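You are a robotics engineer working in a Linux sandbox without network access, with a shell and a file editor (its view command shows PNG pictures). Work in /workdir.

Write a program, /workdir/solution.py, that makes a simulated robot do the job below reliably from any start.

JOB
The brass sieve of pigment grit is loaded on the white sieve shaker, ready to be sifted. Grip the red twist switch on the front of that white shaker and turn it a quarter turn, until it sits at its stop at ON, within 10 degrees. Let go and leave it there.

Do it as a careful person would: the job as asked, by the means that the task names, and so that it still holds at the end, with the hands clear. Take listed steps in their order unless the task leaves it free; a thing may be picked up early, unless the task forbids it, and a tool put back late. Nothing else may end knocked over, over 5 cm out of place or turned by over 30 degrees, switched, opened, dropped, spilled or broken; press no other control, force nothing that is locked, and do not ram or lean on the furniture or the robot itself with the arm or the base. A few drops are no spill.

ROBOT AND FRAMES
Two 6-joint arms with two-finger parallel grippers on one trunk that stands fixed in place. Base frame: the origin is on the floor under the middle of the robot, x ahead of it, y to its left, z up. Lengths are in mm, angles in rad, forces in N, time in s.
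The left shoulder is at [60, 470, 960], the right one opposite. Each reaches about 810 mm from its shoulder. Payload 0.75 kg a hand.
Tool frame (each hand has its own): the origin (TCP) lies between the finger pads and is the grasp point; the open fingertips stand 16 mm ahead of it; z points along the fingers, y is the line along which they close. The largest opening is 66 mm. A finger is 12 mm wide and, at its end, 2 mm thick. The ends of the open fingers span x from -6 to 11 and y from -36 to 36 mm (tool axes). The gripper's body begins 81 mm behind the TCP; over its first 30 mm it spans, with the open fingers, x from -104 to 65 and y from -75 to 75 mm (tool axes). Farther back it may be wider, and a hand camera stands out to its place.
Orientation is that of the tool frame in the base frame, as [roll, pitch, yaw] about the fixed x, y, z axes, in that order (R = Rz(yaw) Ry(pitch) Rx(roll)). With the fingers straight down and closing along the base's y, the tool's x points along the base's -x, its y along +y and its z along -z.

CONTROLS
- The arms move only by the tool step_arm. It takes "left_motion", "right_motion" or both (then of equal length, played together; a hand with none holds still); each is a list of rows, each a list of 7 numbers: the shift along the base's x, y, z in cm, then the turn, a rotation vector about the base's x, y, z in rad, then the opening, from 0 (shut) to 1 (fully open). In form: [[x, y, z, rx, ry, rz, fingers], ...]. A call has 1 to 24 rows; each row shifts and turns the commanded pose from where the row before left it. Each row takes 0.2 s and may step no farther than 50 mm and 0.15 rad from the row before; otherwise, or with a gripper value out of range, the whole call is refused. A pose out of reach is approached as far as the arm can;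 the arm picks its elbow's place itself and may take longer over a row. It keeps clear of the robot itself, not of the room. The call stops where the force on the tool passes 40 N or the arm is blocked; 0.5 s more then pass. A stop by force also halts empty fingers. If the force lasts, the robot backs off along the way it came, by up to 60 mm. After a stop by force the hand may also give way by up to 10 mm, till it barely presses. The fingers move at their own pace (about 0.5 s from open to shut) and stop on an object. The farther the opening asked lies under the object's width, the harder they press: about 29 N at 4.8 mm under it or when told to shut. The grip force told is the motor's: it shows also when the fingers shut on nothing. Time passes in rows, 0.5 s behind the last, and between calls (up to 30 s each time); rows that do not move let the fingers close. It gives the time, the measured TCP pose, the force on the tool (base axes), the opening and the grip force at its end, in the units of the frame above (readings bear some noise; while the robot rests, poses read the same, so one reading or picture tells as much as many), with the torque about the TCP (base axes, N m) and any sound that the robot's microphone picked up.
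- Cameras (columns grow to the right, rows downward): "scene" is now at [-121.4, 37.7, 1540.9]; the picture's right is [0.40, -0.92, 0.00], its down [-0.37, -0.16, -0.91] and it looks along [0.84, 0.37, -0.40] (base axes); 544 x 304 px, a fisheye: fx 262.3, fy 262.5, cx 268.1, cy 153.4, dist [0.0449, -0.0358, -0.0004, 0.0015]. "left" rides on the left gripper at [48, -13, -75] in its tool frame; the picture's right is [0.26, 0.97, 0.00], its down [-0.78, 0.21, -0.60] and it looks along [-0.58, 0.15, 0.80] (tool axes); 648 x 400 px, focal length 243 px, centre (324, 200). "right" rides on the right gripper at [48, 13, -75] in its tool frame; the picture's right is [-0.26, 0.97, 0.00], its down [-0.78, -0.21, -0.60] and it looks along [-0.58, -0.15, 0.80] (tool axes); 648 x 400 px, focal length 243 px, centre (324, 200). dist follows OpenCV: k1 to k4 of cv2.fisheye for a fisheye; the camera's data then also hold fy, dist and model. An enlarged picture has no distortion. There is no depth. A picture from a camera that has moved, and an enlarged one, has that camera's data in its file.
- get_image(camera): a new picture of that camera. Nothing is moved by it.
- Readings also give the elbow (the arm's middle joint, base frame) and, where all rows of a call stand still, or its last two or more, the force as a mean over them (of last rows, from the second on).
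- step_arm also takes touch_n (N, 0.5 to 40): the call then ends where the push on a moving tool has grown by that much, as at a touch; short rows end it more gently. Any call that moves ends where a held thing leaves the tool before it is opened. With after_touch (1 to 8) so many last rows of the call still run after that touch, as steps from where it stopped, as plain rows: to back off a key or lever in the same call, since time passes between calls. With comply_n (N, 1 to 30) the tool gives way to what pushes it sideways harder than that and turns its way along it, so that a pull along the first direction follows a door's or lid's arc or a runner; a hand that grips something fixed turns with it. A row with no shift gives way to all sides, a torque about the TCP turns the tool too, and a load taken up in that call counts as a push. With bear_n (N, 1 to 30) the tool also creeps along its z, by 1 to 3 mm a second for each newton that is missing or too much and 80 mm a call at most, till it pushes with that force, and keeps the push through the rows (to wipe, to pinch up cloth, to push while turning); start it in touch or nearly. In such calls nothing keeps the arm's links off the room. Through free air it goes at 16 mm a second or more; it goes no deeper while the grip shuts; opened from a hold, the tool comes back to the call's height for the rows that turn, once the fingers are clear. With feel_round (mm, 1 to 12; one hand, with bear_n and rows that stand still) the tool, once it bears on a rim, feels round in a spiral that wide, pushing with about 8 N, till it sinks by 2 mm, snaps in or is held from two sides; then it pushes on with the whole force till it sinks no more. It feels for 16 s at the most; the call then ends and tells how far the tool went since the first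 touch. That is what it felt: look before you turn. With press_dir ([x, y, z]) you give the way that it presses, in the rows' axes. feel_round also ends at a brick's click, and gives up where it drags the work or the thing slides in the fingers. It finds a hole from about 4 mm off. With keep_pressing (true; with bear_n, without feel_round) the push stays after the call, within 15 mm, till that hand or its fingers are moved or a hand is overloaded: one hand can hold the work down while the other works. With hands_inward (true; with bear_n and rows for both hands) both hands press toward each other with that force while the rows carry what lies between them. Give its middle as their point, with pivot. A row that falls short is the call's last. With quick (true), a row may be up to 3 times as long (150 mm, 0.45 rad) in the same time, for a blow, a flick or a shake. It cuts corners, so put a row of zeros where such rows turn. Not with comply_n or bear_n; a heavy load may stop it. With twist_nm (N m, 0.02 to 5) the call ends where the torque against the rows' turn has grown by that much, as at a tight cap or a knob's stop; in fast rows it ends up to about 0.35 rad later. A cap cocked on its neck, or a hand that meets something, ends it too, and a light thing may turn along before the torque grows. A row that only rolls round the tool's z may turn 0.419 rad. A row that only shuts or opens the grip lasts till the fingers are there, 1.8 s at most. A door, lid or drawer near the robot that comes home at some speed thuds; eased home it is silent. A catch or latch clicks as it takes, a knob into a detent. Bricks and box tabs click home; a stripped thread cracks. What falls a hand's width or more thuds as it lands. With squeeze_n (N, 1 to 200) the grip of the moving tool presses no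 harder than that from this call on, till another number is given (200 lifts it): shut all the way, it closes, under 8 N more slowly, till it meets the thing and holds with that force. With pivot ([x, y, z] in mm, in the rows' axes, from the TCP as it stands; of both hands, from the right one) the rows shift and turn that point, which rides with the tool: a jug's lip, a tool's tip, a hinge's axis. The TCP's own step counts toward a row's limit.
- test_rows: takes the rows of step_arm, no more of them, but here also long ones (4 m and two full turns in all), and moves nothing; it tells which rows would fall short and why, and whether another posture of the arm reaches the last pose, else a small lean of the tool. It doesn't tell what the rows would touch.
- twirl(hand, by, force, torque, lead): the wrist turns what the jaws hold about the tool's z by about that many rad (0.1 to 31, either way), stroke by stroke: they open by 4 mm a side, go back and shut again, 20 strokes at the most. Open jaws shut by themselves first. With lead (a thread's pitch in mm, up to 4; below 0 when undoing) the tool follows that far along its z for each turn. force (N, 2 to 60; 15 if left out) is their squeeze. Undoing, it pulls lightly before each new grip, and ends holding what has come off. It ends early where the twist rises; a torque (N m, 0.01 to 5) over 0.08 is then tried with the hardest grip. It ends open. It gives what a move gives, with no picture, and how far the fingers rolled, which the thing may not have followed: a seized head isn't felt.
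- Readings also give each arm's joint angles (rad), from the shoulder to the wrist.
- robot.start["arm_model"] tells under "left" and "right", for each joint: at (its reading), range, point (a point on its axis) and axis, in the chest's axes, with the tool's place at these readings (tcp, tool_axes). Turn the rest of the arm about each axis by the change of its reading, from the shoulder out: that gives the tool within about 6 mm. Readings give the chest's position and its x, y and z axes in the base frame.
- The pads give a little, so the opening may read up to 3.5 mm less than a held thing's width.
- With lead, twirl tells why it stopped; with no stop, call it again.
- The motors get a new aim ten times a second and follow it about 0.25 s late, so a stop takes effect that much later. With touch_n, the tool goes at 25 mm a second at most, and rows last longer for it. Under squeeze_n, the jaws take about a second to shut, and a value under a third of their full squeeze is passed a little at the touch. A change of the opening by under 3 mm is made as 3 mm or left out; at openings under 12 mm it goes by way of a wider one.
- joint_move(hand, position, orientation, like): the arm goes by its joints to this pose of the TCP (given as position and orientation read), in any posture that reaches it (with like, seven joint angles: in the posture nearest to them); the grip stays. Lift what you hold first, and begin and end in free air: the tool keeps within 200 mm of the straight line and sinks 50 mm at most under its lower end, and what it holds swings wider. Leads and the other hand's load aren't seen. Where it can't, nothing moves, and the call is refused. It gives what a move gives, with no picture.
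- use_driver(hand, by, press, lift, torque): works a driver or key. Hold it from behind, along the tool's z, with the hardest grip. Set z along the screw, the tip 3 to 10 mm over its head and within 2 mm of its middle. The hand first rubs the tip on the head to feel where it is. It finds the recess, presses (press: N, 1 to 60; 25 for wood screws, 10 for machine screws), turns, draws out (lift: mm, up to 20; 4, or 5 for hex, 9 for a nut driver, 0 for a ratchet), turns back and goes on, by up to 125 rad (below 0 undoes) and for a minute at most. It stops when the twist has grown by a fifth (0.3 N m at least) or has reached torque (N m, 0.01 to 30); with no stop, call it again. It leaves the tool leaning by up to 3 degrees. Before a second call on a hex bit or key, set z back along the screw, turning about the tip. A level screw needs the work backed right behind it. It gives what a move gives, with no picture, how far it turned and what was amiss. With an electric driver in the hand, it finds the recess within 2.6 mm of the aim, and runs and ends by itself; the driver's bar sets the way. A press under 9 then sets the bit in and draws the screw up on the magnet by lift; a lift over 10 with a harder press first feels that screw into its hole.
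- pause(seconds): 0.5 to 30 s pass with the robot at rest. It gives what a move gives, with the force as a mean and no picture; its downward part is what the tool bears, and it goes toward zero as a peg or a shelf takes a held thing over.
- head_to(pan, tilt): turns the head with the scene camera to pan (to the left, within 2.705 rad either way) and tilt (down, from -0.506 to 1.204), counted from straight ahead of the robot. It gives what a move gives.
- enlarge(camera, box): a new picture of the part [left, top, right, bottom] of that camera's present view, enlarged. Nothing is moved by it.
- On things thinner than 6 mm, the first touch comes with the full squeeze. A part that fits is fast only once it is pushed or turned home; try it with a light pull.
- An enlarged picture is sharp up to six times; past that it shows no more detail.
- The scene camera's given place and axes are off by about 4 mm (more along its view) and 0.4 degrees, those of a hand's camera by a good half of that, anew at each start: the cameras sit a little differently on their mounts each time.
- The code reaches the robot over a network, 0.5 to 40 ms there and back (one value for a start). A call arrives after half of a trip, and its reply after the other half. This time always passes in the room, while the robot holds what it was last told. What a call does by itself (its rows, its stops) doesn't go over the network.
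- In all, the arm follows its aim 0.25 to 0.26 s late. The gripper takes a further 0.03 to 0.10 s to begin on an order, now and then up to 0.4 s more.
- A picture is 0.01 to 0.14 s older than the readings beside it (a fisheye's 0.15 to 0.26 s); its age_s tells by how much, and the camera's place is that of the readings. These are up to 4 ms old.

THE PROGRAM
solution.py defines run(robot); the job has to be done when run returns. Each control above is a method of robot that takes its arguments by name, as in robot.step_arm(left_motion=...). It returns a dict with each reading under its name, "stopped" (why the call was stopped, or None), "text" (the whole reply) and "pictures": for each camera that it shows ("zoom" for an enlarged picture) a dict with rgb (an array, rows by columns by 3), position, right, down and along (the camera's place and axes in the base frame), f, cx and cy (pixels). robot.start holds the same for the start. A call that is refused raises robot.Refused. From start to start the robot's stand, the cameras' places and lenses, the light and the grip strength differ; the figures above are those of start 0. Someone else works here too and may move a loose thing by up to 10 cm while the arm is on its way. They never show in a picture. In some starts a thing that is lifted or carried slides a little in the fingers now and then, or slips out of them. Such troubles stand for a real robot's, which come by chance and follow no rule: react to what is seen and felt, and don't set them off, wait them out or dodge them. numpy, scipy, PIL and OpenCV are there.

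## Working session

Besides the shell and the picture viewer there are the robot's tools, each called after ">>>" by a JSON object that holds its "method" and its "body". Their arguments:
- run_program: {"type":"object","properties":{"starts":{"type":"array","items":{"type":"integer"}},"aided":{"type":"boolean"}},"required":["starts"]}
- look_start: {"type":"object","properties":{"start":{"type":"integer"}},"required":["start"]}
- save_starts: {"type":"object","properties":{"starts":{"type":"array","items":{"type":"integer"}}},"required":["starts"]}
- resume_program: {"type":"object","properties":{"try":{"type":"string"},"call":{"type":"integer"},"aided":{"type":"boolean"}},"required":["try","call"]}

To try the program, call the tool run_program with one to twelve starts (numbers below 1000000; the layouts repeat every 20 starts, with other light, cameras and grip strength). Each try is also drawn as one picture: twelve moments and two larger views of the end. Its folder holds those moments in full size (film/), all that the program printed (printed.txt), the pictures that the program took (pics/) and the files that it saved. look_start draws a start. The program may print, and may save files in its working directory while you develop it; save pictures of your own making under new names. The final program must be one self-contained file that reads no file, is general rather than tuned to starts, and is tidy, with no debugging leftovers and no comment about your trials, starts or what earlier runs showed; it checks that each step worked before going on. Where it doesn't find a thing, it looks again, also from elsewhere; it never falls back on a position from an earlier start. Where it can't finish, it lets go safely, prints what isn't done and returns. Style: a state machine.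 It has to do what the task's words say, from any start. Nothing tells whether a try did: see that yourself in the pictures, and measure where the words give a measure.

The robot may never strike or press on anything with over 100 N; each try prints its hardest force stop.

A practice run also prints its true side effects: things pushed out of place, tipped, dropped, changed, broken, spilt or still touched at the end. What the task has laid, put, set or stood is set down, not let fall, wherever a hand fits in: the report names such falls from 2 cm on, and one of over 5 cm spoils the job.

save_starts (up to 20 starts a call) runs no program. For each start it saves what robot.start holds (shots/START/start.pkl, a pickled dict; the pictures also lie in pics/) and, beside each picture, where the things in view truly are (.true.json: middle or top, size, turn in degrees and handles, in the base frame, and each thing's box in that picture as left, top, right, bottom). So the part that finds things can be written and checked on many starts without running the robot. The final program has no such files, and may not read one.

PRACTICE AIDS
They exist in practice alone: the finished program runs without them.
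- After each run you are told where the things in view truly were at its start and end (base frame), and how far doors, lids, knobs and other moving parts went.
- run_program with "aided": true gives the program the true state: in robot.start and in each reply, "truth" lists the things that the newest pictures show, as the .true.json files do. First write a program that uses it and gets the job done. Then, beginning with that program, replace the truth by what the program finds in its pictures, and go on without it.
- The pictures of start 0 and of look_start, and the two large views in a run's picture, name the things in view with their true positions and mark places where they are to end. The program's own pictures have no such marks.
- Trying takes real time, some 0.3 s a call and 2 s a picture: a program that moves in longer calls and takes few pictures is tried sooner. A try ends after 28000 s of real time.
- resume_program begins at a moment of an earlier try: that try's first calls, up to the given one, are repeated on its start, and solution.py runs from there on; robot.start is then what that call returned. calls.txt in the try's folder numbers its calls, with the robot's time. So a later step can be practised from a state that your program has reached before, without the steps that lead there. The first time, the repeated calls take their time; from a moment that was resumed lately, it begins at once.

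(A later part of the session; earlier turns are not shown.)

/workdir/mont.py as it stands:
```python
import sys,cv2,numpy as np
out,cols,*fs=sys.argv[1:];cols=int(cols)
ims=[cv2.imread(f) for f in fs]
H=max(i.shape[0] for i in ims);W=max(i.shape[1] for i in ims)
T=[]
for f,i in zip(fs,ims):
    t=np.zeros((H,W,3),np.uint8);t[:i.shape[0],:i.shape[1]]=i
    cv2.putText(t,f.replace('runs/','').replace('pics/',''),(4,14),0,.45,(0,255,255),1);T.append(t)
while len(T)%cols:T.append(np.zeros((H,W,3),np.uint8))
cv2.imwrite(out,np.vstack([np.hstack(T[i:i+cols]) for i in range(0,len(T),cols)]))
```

>>> {"method": "run_program", "body": {"starts": [0,12,13,14,15,16,17,18,101,202,303,404], "aided": true}}

```text
start 0: the program ran to its end; ended at 34 s after 27 calls; force stops 0; side effects: none; picture: runs/014_start0/film.png
truly, at the start (base frame, mm): sieve shaker power switch middle [578.0, -50.0, 966.0], turned to 0.0 degrees (shut 0.0, open 90.0); weighing dish middle [500.0, 130.0, 923.0], turned 90.0 degrees; kitchen scale tare button middle [494.0, 275.0, 919.0], slid to -0.0 (shut 0.0, open 2.0); kitchen scale middle [580.0, 330.0, 909.0], turned -90.0 degrees
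truly, at the end (base frame, mm): sieve shaker power switch middle [578.0, -50.0, 966.0], turned to 90.0 degrees (shut 0.0, open 90.0); weighing dish middle [500.0, 130.0, 923.0], turned 90.0 degrees; pigment sieve middle [740.0, -153.0, 1077.0], turned 90.0 degrees; sieve shaker deck middle [740.0, -153.0, 1035.0], slid to 3.0 (shut -12.0, open 12.0); kitchen scale tare button middle [494.0, 275.0, 919.0], slid to -0.0 (shut 0.0, open 2.0); stirrers drawer middle [654.0, 3.0, 763.0], slid to 0.0 (shut 0.0, open 371.0); kitchen scale middle [580.0, 330.0, 909.0], turned -90.0 degrees; glue size jar middle [500.0, 650.0, 960.0], turned 90.0 degrees
truly, parts that move: sieve shaker power switch turns from 0 (shut) to 90 (open) degrees: 0 at the start, 0 to 90 on the way, 90 at the end; kitchen scale tare button slides from 0 (shut) to 2 (open) mm: -0 at the start, -0 to -0 on the way, -0 at the end; sieve shaker deck slides from -12 (shut) to 12 (open) mm: 0 at the start, -2.5 to 3 on the way, 3 at the end; stirrers drawer slides from 0 (shut) to 371 (open) mm: 0 at the start, 0 to 0 on the way, 0 at the end
Done: the switch stands 0 degrees from its stop at ON.
find stage check aim grip turn release check withdraw

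start 12: the program ran to its end; ended at 32 s after 27 calls; force stops 0; side effects: none; picture: runs/014_start12/film.png
truly, at the start (base frame, mm): sieve shaker power switch middle [528.0, 0.0, 966.0], turned to 0.0 degrees (shut 0.0, open 90.0); weighing dish middle [450.0, 180.0, 923.0], turned 90.0 degrees; kitchen scale middle [530.0, 380.0, 909.0], turned -90.0 degrees; pigment sieve middle [690.0, -100.0, 1077.0], turned 90.0 degrees; sieve shaker deck middle [690.0, -100.0, 1035.0], slid to 0.0 (shut -12.0, open 12.0)
truly, at the end (base frame, mm): sieve shaker power switch middle [528.0, 0.0, 966.0], turned to 90.0 degrees (shut 0.0, open 90.0); weighing dish middle [450.0, 180.0, 923.0], turned 90.0 degrees; pigment sieve middle [690.0, -102.0, 1077.0], turned 90.0 degrees; sieve shaker deck middle [690.0, -102.0, 1035.0], slid to 2.5 (shut -12.0, open 12.0); kitchen scale middle [530.0, 380.0, 909.0], turned -90.0 degrees; stirrers drawer middle [604.0, 53.0, 763.0], slid to 0.0 (shut 0.0, open 371.0); glue size jar middle [450.0, 700.0, 960.0], turned 90.0 degrees
truly, parts that move: sieve shaker power switch turns from 0 (shut) to 90 (open) degrees: 0 at the start, 0 to 90 on the way, 90 at the end; sieve shaker deck slides from -12 (shut) to 12 (open) mm: 0 at the start, -3 to 2.9 on the way, 2.5 at the end; stirrers drawer slides from 0 (shut) to 371 (open) mm: 0 at the start, 0 to 0 on the way, 0 at the end
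Done: the switch stands 0 degrees from its stop at ON.
find stage check aim grip turn release check withdraw

start 13: the program ran to its end; ended at 33 s after 27 calls; force stops 0; side effects: none; picture: runs/014_start13/film.png
truly, at the start (base frame, mm): sieve shaker power switch middle [528.0, 0.0, 966.0], turned to 0.0 degrees (shut 0.0, open 90.0); weighing dish middle [450.0, 180.0, 923.0], turned 90.0 degrees; kitchen scale middle [530.0, 380.0, 909.0], turned -90.0 degrees; pigment sieve middle [690.0, -100.0, 1077.0], turned 90.0 degrees; sieve shaker deck middle [690.0, -100.0, 1035.0], slid to 0.0 (shut -12.0, open 12.0)
truly, at the end (base frame, mm): sieve shaker power switch middle [528.0, 0.0, 966.0], turned to 90.0 degrees (shut 0.0, open 90.0); weighing dish middle [450.0, 180.0, 923.0], turned 90.0 degrees; pigment sieve middle [690.0, -97.0, 1077.0], turned 90.0 degrees; sieve shaker deck middle [690.0, -97.0, 1035.0], slid to -2.9 (shut -12.0, open 12.0); kitchen scale middle [530.0, 380.0, 909.0], turned -90.0 degrees; stirrers drawer middle [604.0, 54.0, 763.0], slid to 0.0 (shut 0.0, open 371.0); glue size jar middle [450.0, 700.0, 960.0], turned 90.0 degrees
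truly, parts that move: sieve shaker power switch turns from 0 (shut) to 90 (open) degrees: 0 at the start, 0 to 90 on the way, 90 at the end; sieve shaker deck slides from -12 (shut) to 12 (open) mm: 0 at the start, -3 to 2.4 on the way, -2.9 at the end; stirrers drawer slides from 0 (shut) to 371 (open) mm: 0 at the start, 0 to 0 on the way, 0 at the end
Done: the switch stands 0 degrees from its stop at ON.
find stage check aim grip turn release check withdraw

start 14: the program ran to its end; ended at 34 s after 29 calls; force stops 0; side effects: none; picture: runs/014_start14/film.png
truly, at the start (base frame, mm): sieve shaker power switch middle [528.0, 0.0, 966.0], turned to 0.0 degrees (shut 0.0, open 90.0); weighing dish middle [450.0, 180.0, 923.0], turned 90.0 degrees; kitchen scale tare button middle [444.0, 325.0, 919.0], slid to -0.0 (shut 0.0, open 2.0); kitchen scale middle [530.0, 380.0, 909.0], turned -90.0 degrees; pigment sieve middle [690.0, -100.0, 1077.0], turned 90.0 degrees; sieve shaker deck middle [690.0, -100.0, 1035.0], slid to 0.0 (shut -12.0, open 12.0)
truly, at the end (base frame, mm): sieve shaker power switch middle [528.0, 0.0, 966.0], turned to 90.0 degrees (shut 0.0, open 90.0); weighing dish middle [450.0, 180.0, 923.0], turned 90.0 degrees; kitchen scale tare button middle [444.0, 325.0, 919.0], slid to -0.0 (shut 0.0, open 2.0); pigment sieve middle [690.0, -97.0, 1077.0], turned 90.0 degrees; sieve shaker deck middle [690.0, -97.0, 1035.0], slid to -2.9 (shut -12.0, open 12.0); kitchen scale middle [530.0, 380.0, 909.0], turned -90.0 degrees; stirrers drawer middle [604.0, 54.0, 763.0], slid to 0.0 (shut 0.0, open 371.0); glue size jar middle [450.0, 700.0, 960.0], turned 90.0 degrees
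truly, parts that move: sieve shaker power switch turns from 0 (shut) to 90 (open) degrees: 0 at the start, 0 to 90 on the way, 90 at the end; kitchen scale tare button slides from 0 (shut) to 2 (open) mm: -0 at the start, -0 to -0 on the way, -0 at the end; sieve shaker deck slides from -12 (shut) to 12 (open) mm: 0 at the start, -3 to 2.5 on the way, -2.9 at the end; stirrers drawer slides from 0 (shut) to 371 (open) mm: 0 at the start, 0 to 0 on the way, 0 at the end
Done: the switch stands 0 degrees from its stop at ON.
find stage check aim grip turn release check withdraw

start 15: the program ran to its end; ended at 32 s after 27 calls; force stops 0; side effects: none; picture: runs/014_start15/film.png
truly, at the start (base frame, mm): sieve shaker power switch middle [528.0, 0.0, 966.0], turned to 0.0 degrees (shut 0.0, open 90.0); weighing dish middle [450.0, 180.0, 923.0], turned 90.0 degrees; kitchen scale middle [530.0, 380.0, 909.0], turned -90.0 degrees; pigment sieve middle [690.0, -100.0, 1077.0], turned 90.0 degrees; sieve shaker deck middle [690.0, -100.0, 1035.0], slid to 0.0 (shut -12.0, open 12.0); stirrers drawer middle [604.0, 53.0, 763.0], slid to 0.0 (shut 0.0, open 371.0)
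truly, at the end (base frame, mm): sieve shaker power switch middle [528.0, 0.0, 966.0], turned to 90.0 degrees (shut 0.0, open 90.0); weighing dish middle [450.0, 180.0, 923.0], turned 90.0 degrees; pigment sieve middle [690.0, -103.0, 1077.0], turned 90.0 degrees; sieve shaker deck middle [690.0, -103.0, 1035.0], slid to 3.0 (shut -12.0, open 12.0); kitchen scale middle [530.0, 380.0, 909.0], turned -90.0 degrees; stirrers drawer middle [604.0, 53.0, 763.0], slid to 0.0 (shut 0.0, open 371.0); glue size jar middle [450.0, 700.0, 960.0], turned 90.0 degrees
truly, parts that move: sieve shaker power switch turns from 0 (shut) to 90 (open) degrees: 0 at the start, 0 to 90 on the way, 90 at the end; sieve shaker deck slides from -12 (shut) to 12 (open) mm: 0 at the start, -3 to 3 on the way, 3 at the end; stirrers drawer slides from 0 (shut) to 371 (open) mm: 0 at the start, 0 to 0 on the way, 0 at the end
Done: the switch stands 0 degrees from its stop at ON.
find stage check aim grip turn release check withdraw

start 16: the program ran to its end; ended at 31 s after 27 calls; force stops 0; side effects: none; picture: runs/014_start16/film.png
truly, at the start (base frame, mm): sieve shaker power switch middle [528.0, 0.0, 966.0], turned to 0.0 degrees (shut 0.0, open 90.0); weighing dish middle [450.0, 180.0, 923.0], turned 90.0 degrees; pigment sieve middle [690.0, -100.0, 1077.0], turned 90.0 degrees; sieve shaker deck middle [690.0, -100.0, 1035.0], slid to 0.0 (shut -12.0, open 12.0); kitchen scale middle [530.0, 380.0, 909.0], turned -90.0 degrees; paste beaker middle [470.0, -550.0, 955.0], turned 90.0 degrees
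truly, at the end (base frame, mm): sieve shaker power switch middle [528.0, 0.0, 966.0], turned to 90.0 degrees (shut 0.0, open 90.0); weighing dish middle [450.0, 180.0, 923.0], turned 90.0 degrees; pigment sieve middle [690.0, -103.0, 1077.0], turned 90.0 degrees; sieve shaker deck middle [690.0, -103.0, 1035.0], slid to 2.9 (shut -12.0, open 12.0); kitchen scale middle [530.0, 380.0, 909.0], turned -90.0 degrees; stirrers drawer middle [604.0, 53.0, 763.0], slid to 0.0 (shut 0.0, open 371.0); glue size jar middle [450.0, 700.0, 960.0], turned 90.0 degrees
truly, parts that move: sieve shaker power switch turns from 0 (shut) to 90 (open) degrees: 0 at the start, 0 to 90 on the way, 90 at the end; sieve shaker deck slides from -12 (shut) to 12 (open) mm: 0 at the start, -3 to 3 on the way, 2.9 at the end; stirrers drawer slides from 0 (shut) to 371 (open) mm: 0 at the start, 0 to 0 on the way, 0 at the end
Done: the switch stands 0 degrees from its stop at ON.
find stage check aim grip turn release check withdraw

start 17: the program ran to its end; ended at 33 s after 27 calls; force stops 0; side effects: none; picture: runs/014_start17/film.png
truly, at the start (base frame, mm): sieve shaker power switch middle [528.0, 0.0, 966.0], turned to 0.0 degrees (shut 0.0, open 90.0); weighing dish middle [450.0, 180.0, 923.0], turned 90.0 degrees; kitchen scale middle [530.0, 380.0, 909.0], turned -90.0 degrees; pigment sieve middle [690.0, -100.0, 1077.0], turned 90.0 degrees; sieve shaker deck middle [690.0, -100.0, 1035.0], slid to 0.0 (shut -12.0, open 12.0)
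truly, at the end (base frame, mm): sieve shaker power switch middle [528.0, 0.0, 966.0], turned to 90.0 degrees (shut 0.0, open 90.0); weighing dish middle [450.0, 180.0, 923.0], turned 90.0 degrees; pigment sieve middle [690.0, -97.0, 1077.0], turned 90.0 degrees; sieve shaker deck middle [690.0, -97.0, 1035.0], slid to -2.9 (shut -12.0, open 12.0); kitchen scale middle [530.0, 380.0, 909.0], turned -90.0 degrees; stirrers drawer middle [604.0, 54.0, 763.0], slid to 0.0 (shut 0.0, open 371.0); glue size jar middle [450.0, 700.0, 960.0], turned 90.0 degrees
truly, parts that move: sieve shaker power switch turns from 0 (shut) to 90 (open) degrees: 0 at the start, 0 to 90 on the way, 90 at the end; sieve shaker deck slides from -12 (shut) to 12 (open) mm: 0 at the start, -2.9 to 3 on the way, -2.9 at the end; stirrers drawer slides from 0 (shut) to 371 (open) mm: 0 at the start, 0 to 0 on the way, 0 at the end; kitchen scale tare button slides from 0 (shut) to 2 (open) mm: -0 at the start, -0 to -0 on the way, -0 at the end
Done: the switch stands 0 degrees from its stop at ON.
find stage check aim grip turn release check withdraw

start 18: the program ran to its end; ended at 32 s after 27 calls; force stops 0; side effects: none; picture: runs/014_start18/film.png
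truly, at the start (base frame, mm): sieve shaker power switch middle [528.0, 0.0, 966.0], turned to 0.0 degrees (shut 0.0, open 90.0); weighing dish middle [450.0, 180.0, 923.0], turned 90.0 degrees; kitchen scale middle [530.0, 380.0, 909.0], turned -90.0 degrees; pigment sieve middle [690.0, -100.0, 1077.0], turned 90.0 degrees; sieve shaker deck middle [690.0, -100.0, 1035.0], slid to 0.0 (shut -12.0, open 12.0)
truly, at the end (base frame, mm): sieve shaker power switch middle [528.0, 0.0, 966.0], turned to 90.0 degrees (shut 0.0, open 90.0); weighing dish middle [450.0, 180.0, 923.0], turned 90.0 degrees; pigment sieve middle [690.0, -101.0, 1077.0], turned 90.0 degrees; sieve shaker deck middle [690.0, -101.0, 1035.0], slid to 0.8 (shut -12.0, open 12.0); kitchen scale middle [530.0, 380.0, 909.0], turned -90.0 degrees; stirrers drawer middle [604.0, 53.0, 763.0], slid to 0.0 (shut 0.0, open 371.0); glue size jar middle [450.0, 700.0, 960.0], turned 90.0 degrees
truly, parts that move: sieve shaker power switch turns from 0 (shut) to 90 (open) degrees: 0 at the start, 0 to 90 on the way, 90 at the end; sieve shaker deck slides from -12 (shut) to 12 (open) mm: 0 at the start, -2.5 to 3 on the way, 0.8 at the end; stirrers drawer slides from 0 (shut) to 371 (open) mm: 0 at the start, 0 to 0 on the way, 0 at the end
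Done: the switch stands 0 degrees from its stop at ON.
find stage check aim grip turn release check withdraw

start 101: the program ran to its end; ended at 33 s after 28 calls; force stops 0; side effects: none; picture: runs/014_start101/film.png
truly, at the start (base frame, mm): sieve shaker power switch middle [528.0, -50.0, 966.0], turned to 0.0 degrees (shut 0.0, open 90.0); weighing dish middle [450.0, 130.0, 923.0], turned 90.0 degrees; kitchen scale tare button middle [444.0, 275.0, 919.0], slid to -0.0 (shut 0.0, open 2.0); kitchen scale middle [530.0, 330.0, 909.0], turned -90.0 degrees; pigment sieve middle [690.0, -150.0, 1077.0], turned 90.0 degrees; sieve shaker deck middle [690.0, -150.0, 1035.0], slid to 0.0 (shut -12.0, open 12.0); stirrers drawer middle [604.0, 4.0, 763.0], slid to 0.0 (shut 0.0, open 371.0)
truly, at the end (base frame, mm): sieve shaker power switch middle [528.0, -50.0, 966.0], turned to 90.0 degrees (shut 0.0, open 90.0); weighing dish middle [450.0, 130.0, 923.0], turned 90.0 degrees; pigment sieve middle [690.0, -147.0, 1077.0], turned 90.0 degrees; kitchen scale tare button middle [444.0, 275.0, 919.0], slid to -0.0 (shut 0.0, open 2.0); sieve shaker deck middle [690.0, -147.0, 1035.0], slid to -3.0 (shut -12.0, open 12.0); kitchen scale middle [530.0, 330.0, 909.0], turned -90.0 degrees; stirrers drawer middle [604.0, 4.0, 763.0], slid to 0.0 (shut 0.0, open 371.0); glue size jar middle [450.0, 650.0, 960.0], turned 90.0 degrees
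truly, parts that move: sieve shaker power switch turns from 0 (shut) to 90 (open) degrees: 0 at the start, 0 to 90 on the way, 90 at the end; kitchen scale tare button slides from 0 (shut) to 2 (open) mm: -0 at the start, -0 to -0 on the way, -0 at the end; sieve shaker deck slides from -12 (shut) to 12 (open) mm: 0 at the start, -3 to 2.5 on the way, -3 at the end; stirrers drawer slides from 0 (shut) to 371 (open) mm: 0 at the start, 0 to 0 on the way, 0 at the end
Done: the switch stands 0 degrees from its stop at ON.
find stage check aim grip turn release check withdraw

start 202: the program ran to its end; ended at 32 s after 27 calls; force stops 0; side effects: none; picture: runs/014_start202/film.png
truly, at the start (base frame, mm): sieve shaker power switch middle [528.0, 0.0, 966.0], turned to 0.0 degrees (shut 0.0, open 90.0); weighing dish middle [450.0, 180.0, 923.0], turned 90.0 degrees; kitchen scale middle [530.0, 380.0, 909.0], turned -90.0 degrees; pigment sieve middle [690.0, -100.0, 1077.0], turned 90.0 degrees; sieve shaker deck middle [690.0, -100.0, 1035.0], slid to 0.0 (shut -12.0, open 12.0)
truly, at the end (base frame, mm): sieve shaker power switch middle [528.0, 0.0, 966.0], turned to 90.0 degrees (shut 0.0, open 90.0); weighing dish middle [450.0, 180.0, 923.0], turned 90.0 degrees; pigment sieve middle [690.0, -101.0, 1077.0], turned 90.0 degrees; sieve shaker deck middle [690.0, -101.0, 1035.0], slid to 0.8 (shut -12.0, open 12.0); kitchen scale middle [530.0, 380.0, 909.0], turned -90.0 degrees; stirrers drawer middle [604.0, 53.0, 763.0], slid to 0.0 (shut 0.0, open 371.0); glue size jar middle [450.0, 700.0, 960.0], turned 90.0 degrees
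truly, parts that move: sieve shaker power switch turns from 0 (shut) to 90 (open) degrees: 0 at the start, 0 to 90 on the way, 90 at the end; sieve shaker deck slides from -12 (shut) to 12 (open) mm: 0 at the start, -2.9 to 2.5 on the way, 0.8 at the end; stirrers drawer slides from 0 (shut) to 371 (open) mm: 0 at the start, 0 to 0 on the way, 0 at the end
Done: the switch stands 0 degrees from its stop at ON.
find stage check aim grip turn release check withdraw

start 303: the program ran to its end; ended at 33 s after 27 calls; force stops 0; side effects: none; picture: runs/014_start303/film.png
truly, at the start (base frame, mm): sieve shaker power switch middle [578.0, -50.0, 966.0], turned to 0.0 degrees (shut 0.0, open 90.0); weighing dish middle [500.0, 130.0, 923.0], turned 90.0 degrees; kitchen scale tare button middle [494.0, 275.0, 919.0], slid to -0.0 (shut 0.0, open 2.0); kitchen scale middle [580.0, 330.0, 909.0], turned -90.0 degrees
truly, at the end (base frame, mm): sieve shaker power switch middle [578.0, -50.0, 966.0], turned to 90.0 degrees (shut 0.0, open 90.0); weighing dish middle [500.0, 130.0, 923.0], turned 90.0 degrees; pigment sieve middle [740.0, -149.0, 1077.0], turned 90.0 degrees; sieve shaker deck middle [740.0, -149.0, 1035.0], slid to -1.0 (shut -12.0, open 12.0); kitchen scale tare button middle [494.0, 275.0, 919.0], slid to -0.0 (shut 0.0, open 2.0); stirrers drawer middle [654.0, 3.0, 763.0], slid to 0.0 (shut 0.0, open 371.0); kitchen scale middle [580.0, 330.0, 909.0], turned -90.0 degrees; glue size jar middle [500.0, 650.0, 960.0], turned 90.0 degrees
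truly, parts that move: sieve shaker power switch turns from 0 (shut) to 90 (open) degrees: 0 at the start, 0 to 90 on the way, 90 at the end; kitchen scale tare button slides from 0 (shut) to 2 (open) mm: -0 at the start, -0 to -0 on the way, -0 at the end; sieve shaker deck slides from -12 (shut) to 12 (open) mm: 0 at the start, -3 to 2.9 on the way, -1 at the end; stirrers drawer slides from 0 (shut) to 371 (open) mm: 0 at the start, 0 to 0 on the way, 0 at the end
Done: the switch stands 0 degrees from its stop at ON.
find stage check aim grip turn release check withdraw

start 404: the program ran to its end; ended at 33 s after 27 calls; force stops 0; side effects: none; picture: runs/014_start404/film.png
truly, at the start (base frame, mm): sieve shaker power switch middle [528.0, -50.0, 966.0], turned to 0.0 degrees (shut 0.0, open 90.0); weighing dish middle [450.0, 130.0, 923.0], turned 90.0 degrees; pigment sieve middle [690.0, -150.0, 1077.0], turned 90.0 degrees; sieve shaker deck middle [690.0, -150.0, 1035.0], slid to 0.0 (shut -12.0, open 12.0); kitchen scale middle [530.0, 330.0, 909.0], turned -90.0 degrees
truly, at the end (base frame, mm): sieve shaker power switch middle [528.0, -50.0, 966.0], turned to 90.0 degrees (shut 0.0, open 90.0); weighing dish middle [450.0, 130.0, 923.0], turned 90.0 degrees; pigment sieve middle [690.0, -153.0, 1077.0], turned 90.0 degrees; sieve shaker deck middle [690.0, -153.0, 1035.0], slid to 2.8 (shut -12.0, open 12.0); kitchen scale middle [530.0, 330.0, 909.0], turned -90.0 degrees; stirrers drawer middle [604.0, 3.0, 763.0], slid to 0.0 (shut 0.0, open 371.0); glue size jar middle [450.0, 650.0, 960.0], turned 90.0 degrees
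truly, parts that move: sieve shaker power switch turns from 0 (shut) to 90 (open) degrees: 0 at the start, 0 to 90 on the way, 90 at the end; sieve shaker deck slides from -12 (shut) to 12 (open) mm: 0 at the start, -2.8 to 3 on the way, 2.8 at the end; stirrers drawer slides from 0 (shut) to 371 (open) mm: 0 at the start, 0 to 0 on the way, 0 at the end
Done: the switch stands 0 degrees from its stop at ON.
find stage check aim grip turn release check withdraw
```

```bash
cd /workdir; grep -c 'sight False' runs/014_start*/log.txt | tr '\n' ' '; echo; for d in runs/014_start*; do echo "$d $(grep offset $d/log.txt | tr -d '\n') | $(awk '/-- TURN/{p=1} /-- CHECK/{p=0} p' $d/log.txt | grep ' P ' | sed 's/.* tw \([-0-9.]*\) q \[.*, \([-0-9.]*\)\] gap \([0-9.]*\) [0-9.]* \(.*\)/\1,\2,\3 \4/' | tr '\n' ';')"; done; cat runs/014_start14/log.txt | cut -c1-190; python mont.py m.png 4 $(for d in runs/014_start*; do ls $d/pics/*_right.png | sed -n 2p; done)
```

```text
runs/014_start0/log.txt:0 runs/014_start101/log.txt:1 runs/014_start12/log.txt:0 runs/014_start13/log.txt:0 runs/014_start14/log.txt:0 runs/014_start15/log.txt:0 runs/014_start16/log.txt:0 runs/014_start17/log.txt:0 runs/014_start18/log.txt:0 runs/014_start202/log.txt:0 runs/014_start303/log.txt:0 runs/014_start404/log.txt:0 
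runs/014_start0    offset [  1.2   0.5 -15.7]   offset [-0.5  0.7  0.2] | 0.27,2.68,13.9 [90.0] click ;0.60,2.71,13.9 [90.0]  ;-0.05,2.74,66.0 [90.0]  ;0.00,2.74,66.0 [90.0]  ;
runs/014_start101    offset [ -0.2   1.5 -15.8]   offset [-0.6 -1.   0.2] | 0.42,2.8,14.2 [90.0] click ;0.69,2.83,14.2 [90.0]  ;-0.08,2.88,65.7 [90.0]  ;0.02,2.87,65.7 [90.0]  ;
runs/014_start12    offset [ -0.3  -0.1 -16.3]   offset [0.5 0.7 0.2] | 0.20,2.68,13.3 [88.9] click ;0.61,2.7,13.4 [90.0]  ;-0.04,2.75,65.6 [90.0]  ;0.04,2.74,65.6 [90.0]  ;
runs/014_start13    offset [  1.8   0.5 -15.4]   offset [-0.1  0.6  0.7] | 0.25,2.66,13.2 [88.6] click ;0.66,2.69,13.2 [90.0]  ;-0.03,2.73,66.0 [90.0]  ;0.06,2.74,66.0 [90.0]  ;
runs/014_start14    offset [  0.8  -0.3 -16.5]   offset [0.2 0.1 0.1] | 0.35,2.67,13.2 [90.0] click ;0.42,2.7,13.3 [90.0]  ;0.55,2.75,13.9 [90.0]  ;0.62,2.81,14.5 [90.0]  ;0.07,2.84,66.0 [90.0]  ;0.00,2.85,66.0 [90.0]  ;
runs/014_start15    offset [  0.6   0.8 -15.5]   offset [ 0.4  0.8 -0.3] | 0.13,2.67,13.1 [88.4] click ;0.53,2.69,13.3 [90.0]  ;-0.03,2.73,66.0 [90.0]  ;0.03,2.74,66.0 [90.0]  ;
runs/014_start16    offset [ -1.9   2.1 -17.2]   offset [ 1.5 -1.   0.1] | 0.23,2.64,13.3 [88.8] click ;0.64,2.67,13.3 [90.0]  ;0.01,2.71,66.0 [90.0]  ;0.03,2.71,66.0 [90.0]  ;
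runs/014_start17    offset [  0.5   0.3 -15.6]   offset [-0.7  0.5  0.1] | 0.32,2.71,13.0 [89.4] click ;0.66,2.74,13.0 [90.0]  ;0.06,2.78,66.0 [90.0]  ;0.07,2.78,66.0 [90.0]  ;
runs/014_start18    offset [  1.3   2.  -15.4]   offset [ 0.8  0.4 -0.8] | 0.13,2.59,13.5 [88.9] click ;0.64,2.61,13.5 [90.0]  ;-0.00,2.65,66.0 [90.0]  ;0.02,2.66,66.0 [90.0]  ;
runs/014_start202    offset [  0.2   0.6 -15.8]   offset [ 1.2  0.1 -0.3] | 0.16,2.67,13.3 [89.0] click ;0.62,2.69,13.3 [90.0]  ;-0.06,2.73,66.0 [90.0]  ;0.01,2.74,66.0 [90.0]  ;
runs/014_start303    offset [  0.    1.  -16.2]   offset [0.7 0.6 0.7] | 0.38,2.74,13.8 [90.0] click ;0.67,2.77,13.8 [90.0]  ;0.10,2.81,65.9 [90.0]  ;0.12,2.82,65.9 [90.0]  ;
runs/014_start404    offset [  0.9   0.2 -15.5]   offset [-0.9  0.1  0.2] | 0.39,2.82,14.0 [90.0] click ;0.72,2.85,14.0 [90.0]  ;-0.04,2.9,66.0 [90.0]  ;0.08,2.87,66.0 [90.0]  ;
-- FIND
   sight True [542.7   4.2 970.2] [ 0.2 -0.1 -0.1] -43.5 9
-- STAGE
4.8 l P [254.5, 377.6, 1153.6] F [8.4, -5.2, 7.1] tw 0.04 q [0.44, -0.42, 1.67, 0.0, 1.9, 0.44] gap 66.0 0.0 [0.0]  
8.1 r P [413.7, -8.4, 1032.6] F [1.3, 4.0, 6.3] tw -0.04 q [1.18, 0.46, 1.34, -1.06, 1.02, 0.71] gap 66.0 0.1 [0.0]  
-- CHECK
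   sight True [542.9  -3.8 967.2] [-0.6  0.  -0.1] -43.4 10 tool off [ -30.   -20.7 -106. ] [-12.2  10.9  -1.6] mount [2.6 0.9 1.3]
-- AIM
10.6 r P [433.0, -13.0, 990.9] F [2.5, 2.4, 5.4] tw -0.02 q [1.18, 0.55, 1.51, -1.56, 1.01, 1.23] gap 66.0 0.1 [0.0]  
   sight True [543.5  -2.9 969.6] [-0.4 -0.3 -0.2] -44.8 10 tool off [  2.1  -0.3 -77.1] [-0.5 -0.3  1.3] mount [2.6 0.9 1.3]
12.8 r P [451.9, -11.7, 981.0] F [-8.1, -15.8, 1.8] tw -0.02 q [1.15, 0.6, 1.46, -1.58, 1.0, 1.19] gap 66.0 0.0 [0.0]  
   sight True [543.3  -2.4 969.7] [-0.4 -0.3 -0.3] -44.5 10 tool off [  6.3   2.3 -56.1] [ 0.3  0.1 -1.3] mount [2.3 1.  1.4]
15.0 r P [478.4, -5.5, 979.5] F [-10.0, -16.1, 2.4] tw 0.04 q [1.1, 0.66, 1.37, -1.57, 0.96, 1.16] gap 66.0 0.1 [0.0]  
   sight True [543.1  -2.4 969.3] [-0.4 -0.3 -0.3] -44.6 10 tool off [ -0.4   0.7 -29.7] [ 0.3 -0.  -0. ] mount [2.4 1.1 1.2]
-- GRIP
17.3 r P [491.2, -5.8, 976.1] F [-10.5, -15.7, 2.1] tw -0.12 q [1.08, 0.68, 1.34, -1.57, 0.93, 1.15] gap 30.0 0.0 [0.0]  
   offset [  0.8  -0.3 -16.5]
18.7 r P [507.1, -3.5, 972.0] F [-10.4, -16.6, 1.8] tw -0.03 q [1.05, 0.71, 1.28, -1.57, 0.91, 1.13] gap 30.0 0.0 [0.0]  
   offset [0.2 0.1 0.1]
19.8 r P [507.5, -3.3, 972.0] F [-14.6, -19.2, 2.3] tw 0.11 q [1.05, 0.72, 1.28, -1.57, 0.91, 1.13] gap 14.2 21.9 [0.0]  
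-- TURN
24.3 r P [509.0, -3.4, 972.3] F [-5.7, -10.7, 2.4] tw 0.35 q [1.05, 0.73, 1.25, -1.54, 0.93, 2.67] gap 13.2 21.7 [90.0] click 
25.0 r P [509.0, -3.4, 972.2] F [-10.3, -19.0, 3.2] tw 0.42 q [1.05, 0.73, 1.25, -1.54, 0.93, 2.7] gap 13.3 21.9 [90.0]  
25.9 r P [508.9, -3.3, 971.9] F [-7.8, -15.8, 3.7] tw 0.55 q [1.05, 0.73, 1.25, -1.54, 0.93, 2.75] gap 13.9 21.9 [90.0]  
26.7 r P [509.0, -3.1, 971.5] F [-11.9, -19.1, 2.4] tw 0.62 q [1.05, 0.73, 1.25, -1.54, 0.93, 2.81] gap 14.5 22.3 [90.0]  
-- RELEASE
28.0 r P [509.2, -2.7, 971.7] F [-2.4, -5.2, 2.7] tw 0.07 q [1.05, 0.73, 1.24, -1.54, 0.93, 2.84] gap 66.0 0.0 [90.0]  
30.1 r P [449.0, -3.0, 991.9] F [9.5, 18.2, -4.0] tw 0.00 q [1.16, 0.61, 1.39, -1.5, 1.02, 2.85] gap 66.0 0.1 [90.0]  
-- CHECK
   sight True [543.5  -3.3 969.4] [-0.5 -0.4 -0.6] 45.0 10 tool off [  1.8   7.5 -61.2] [1.5 0.1 7.9] mount [ 2.2 -0.2  1.5]
-- WITHDRAW
32.2 r P [448.3, -3.7, 992.8] F [8.4, 14.6, -5.2] tw 0.02 q [1.16, 0.61, 1.39, -1.5, 1.02, 2.85] gap 66.0 0.0 [90.0]  
33.9 r P [392.9, -5.8, 1086.3] F [1.1, -0.5, -7.1] tw 0.00 q [1.27, 0.43, 1.36, -1.36, 1.15, 2.62] gap 66.0 0.1 [90.0]  
```

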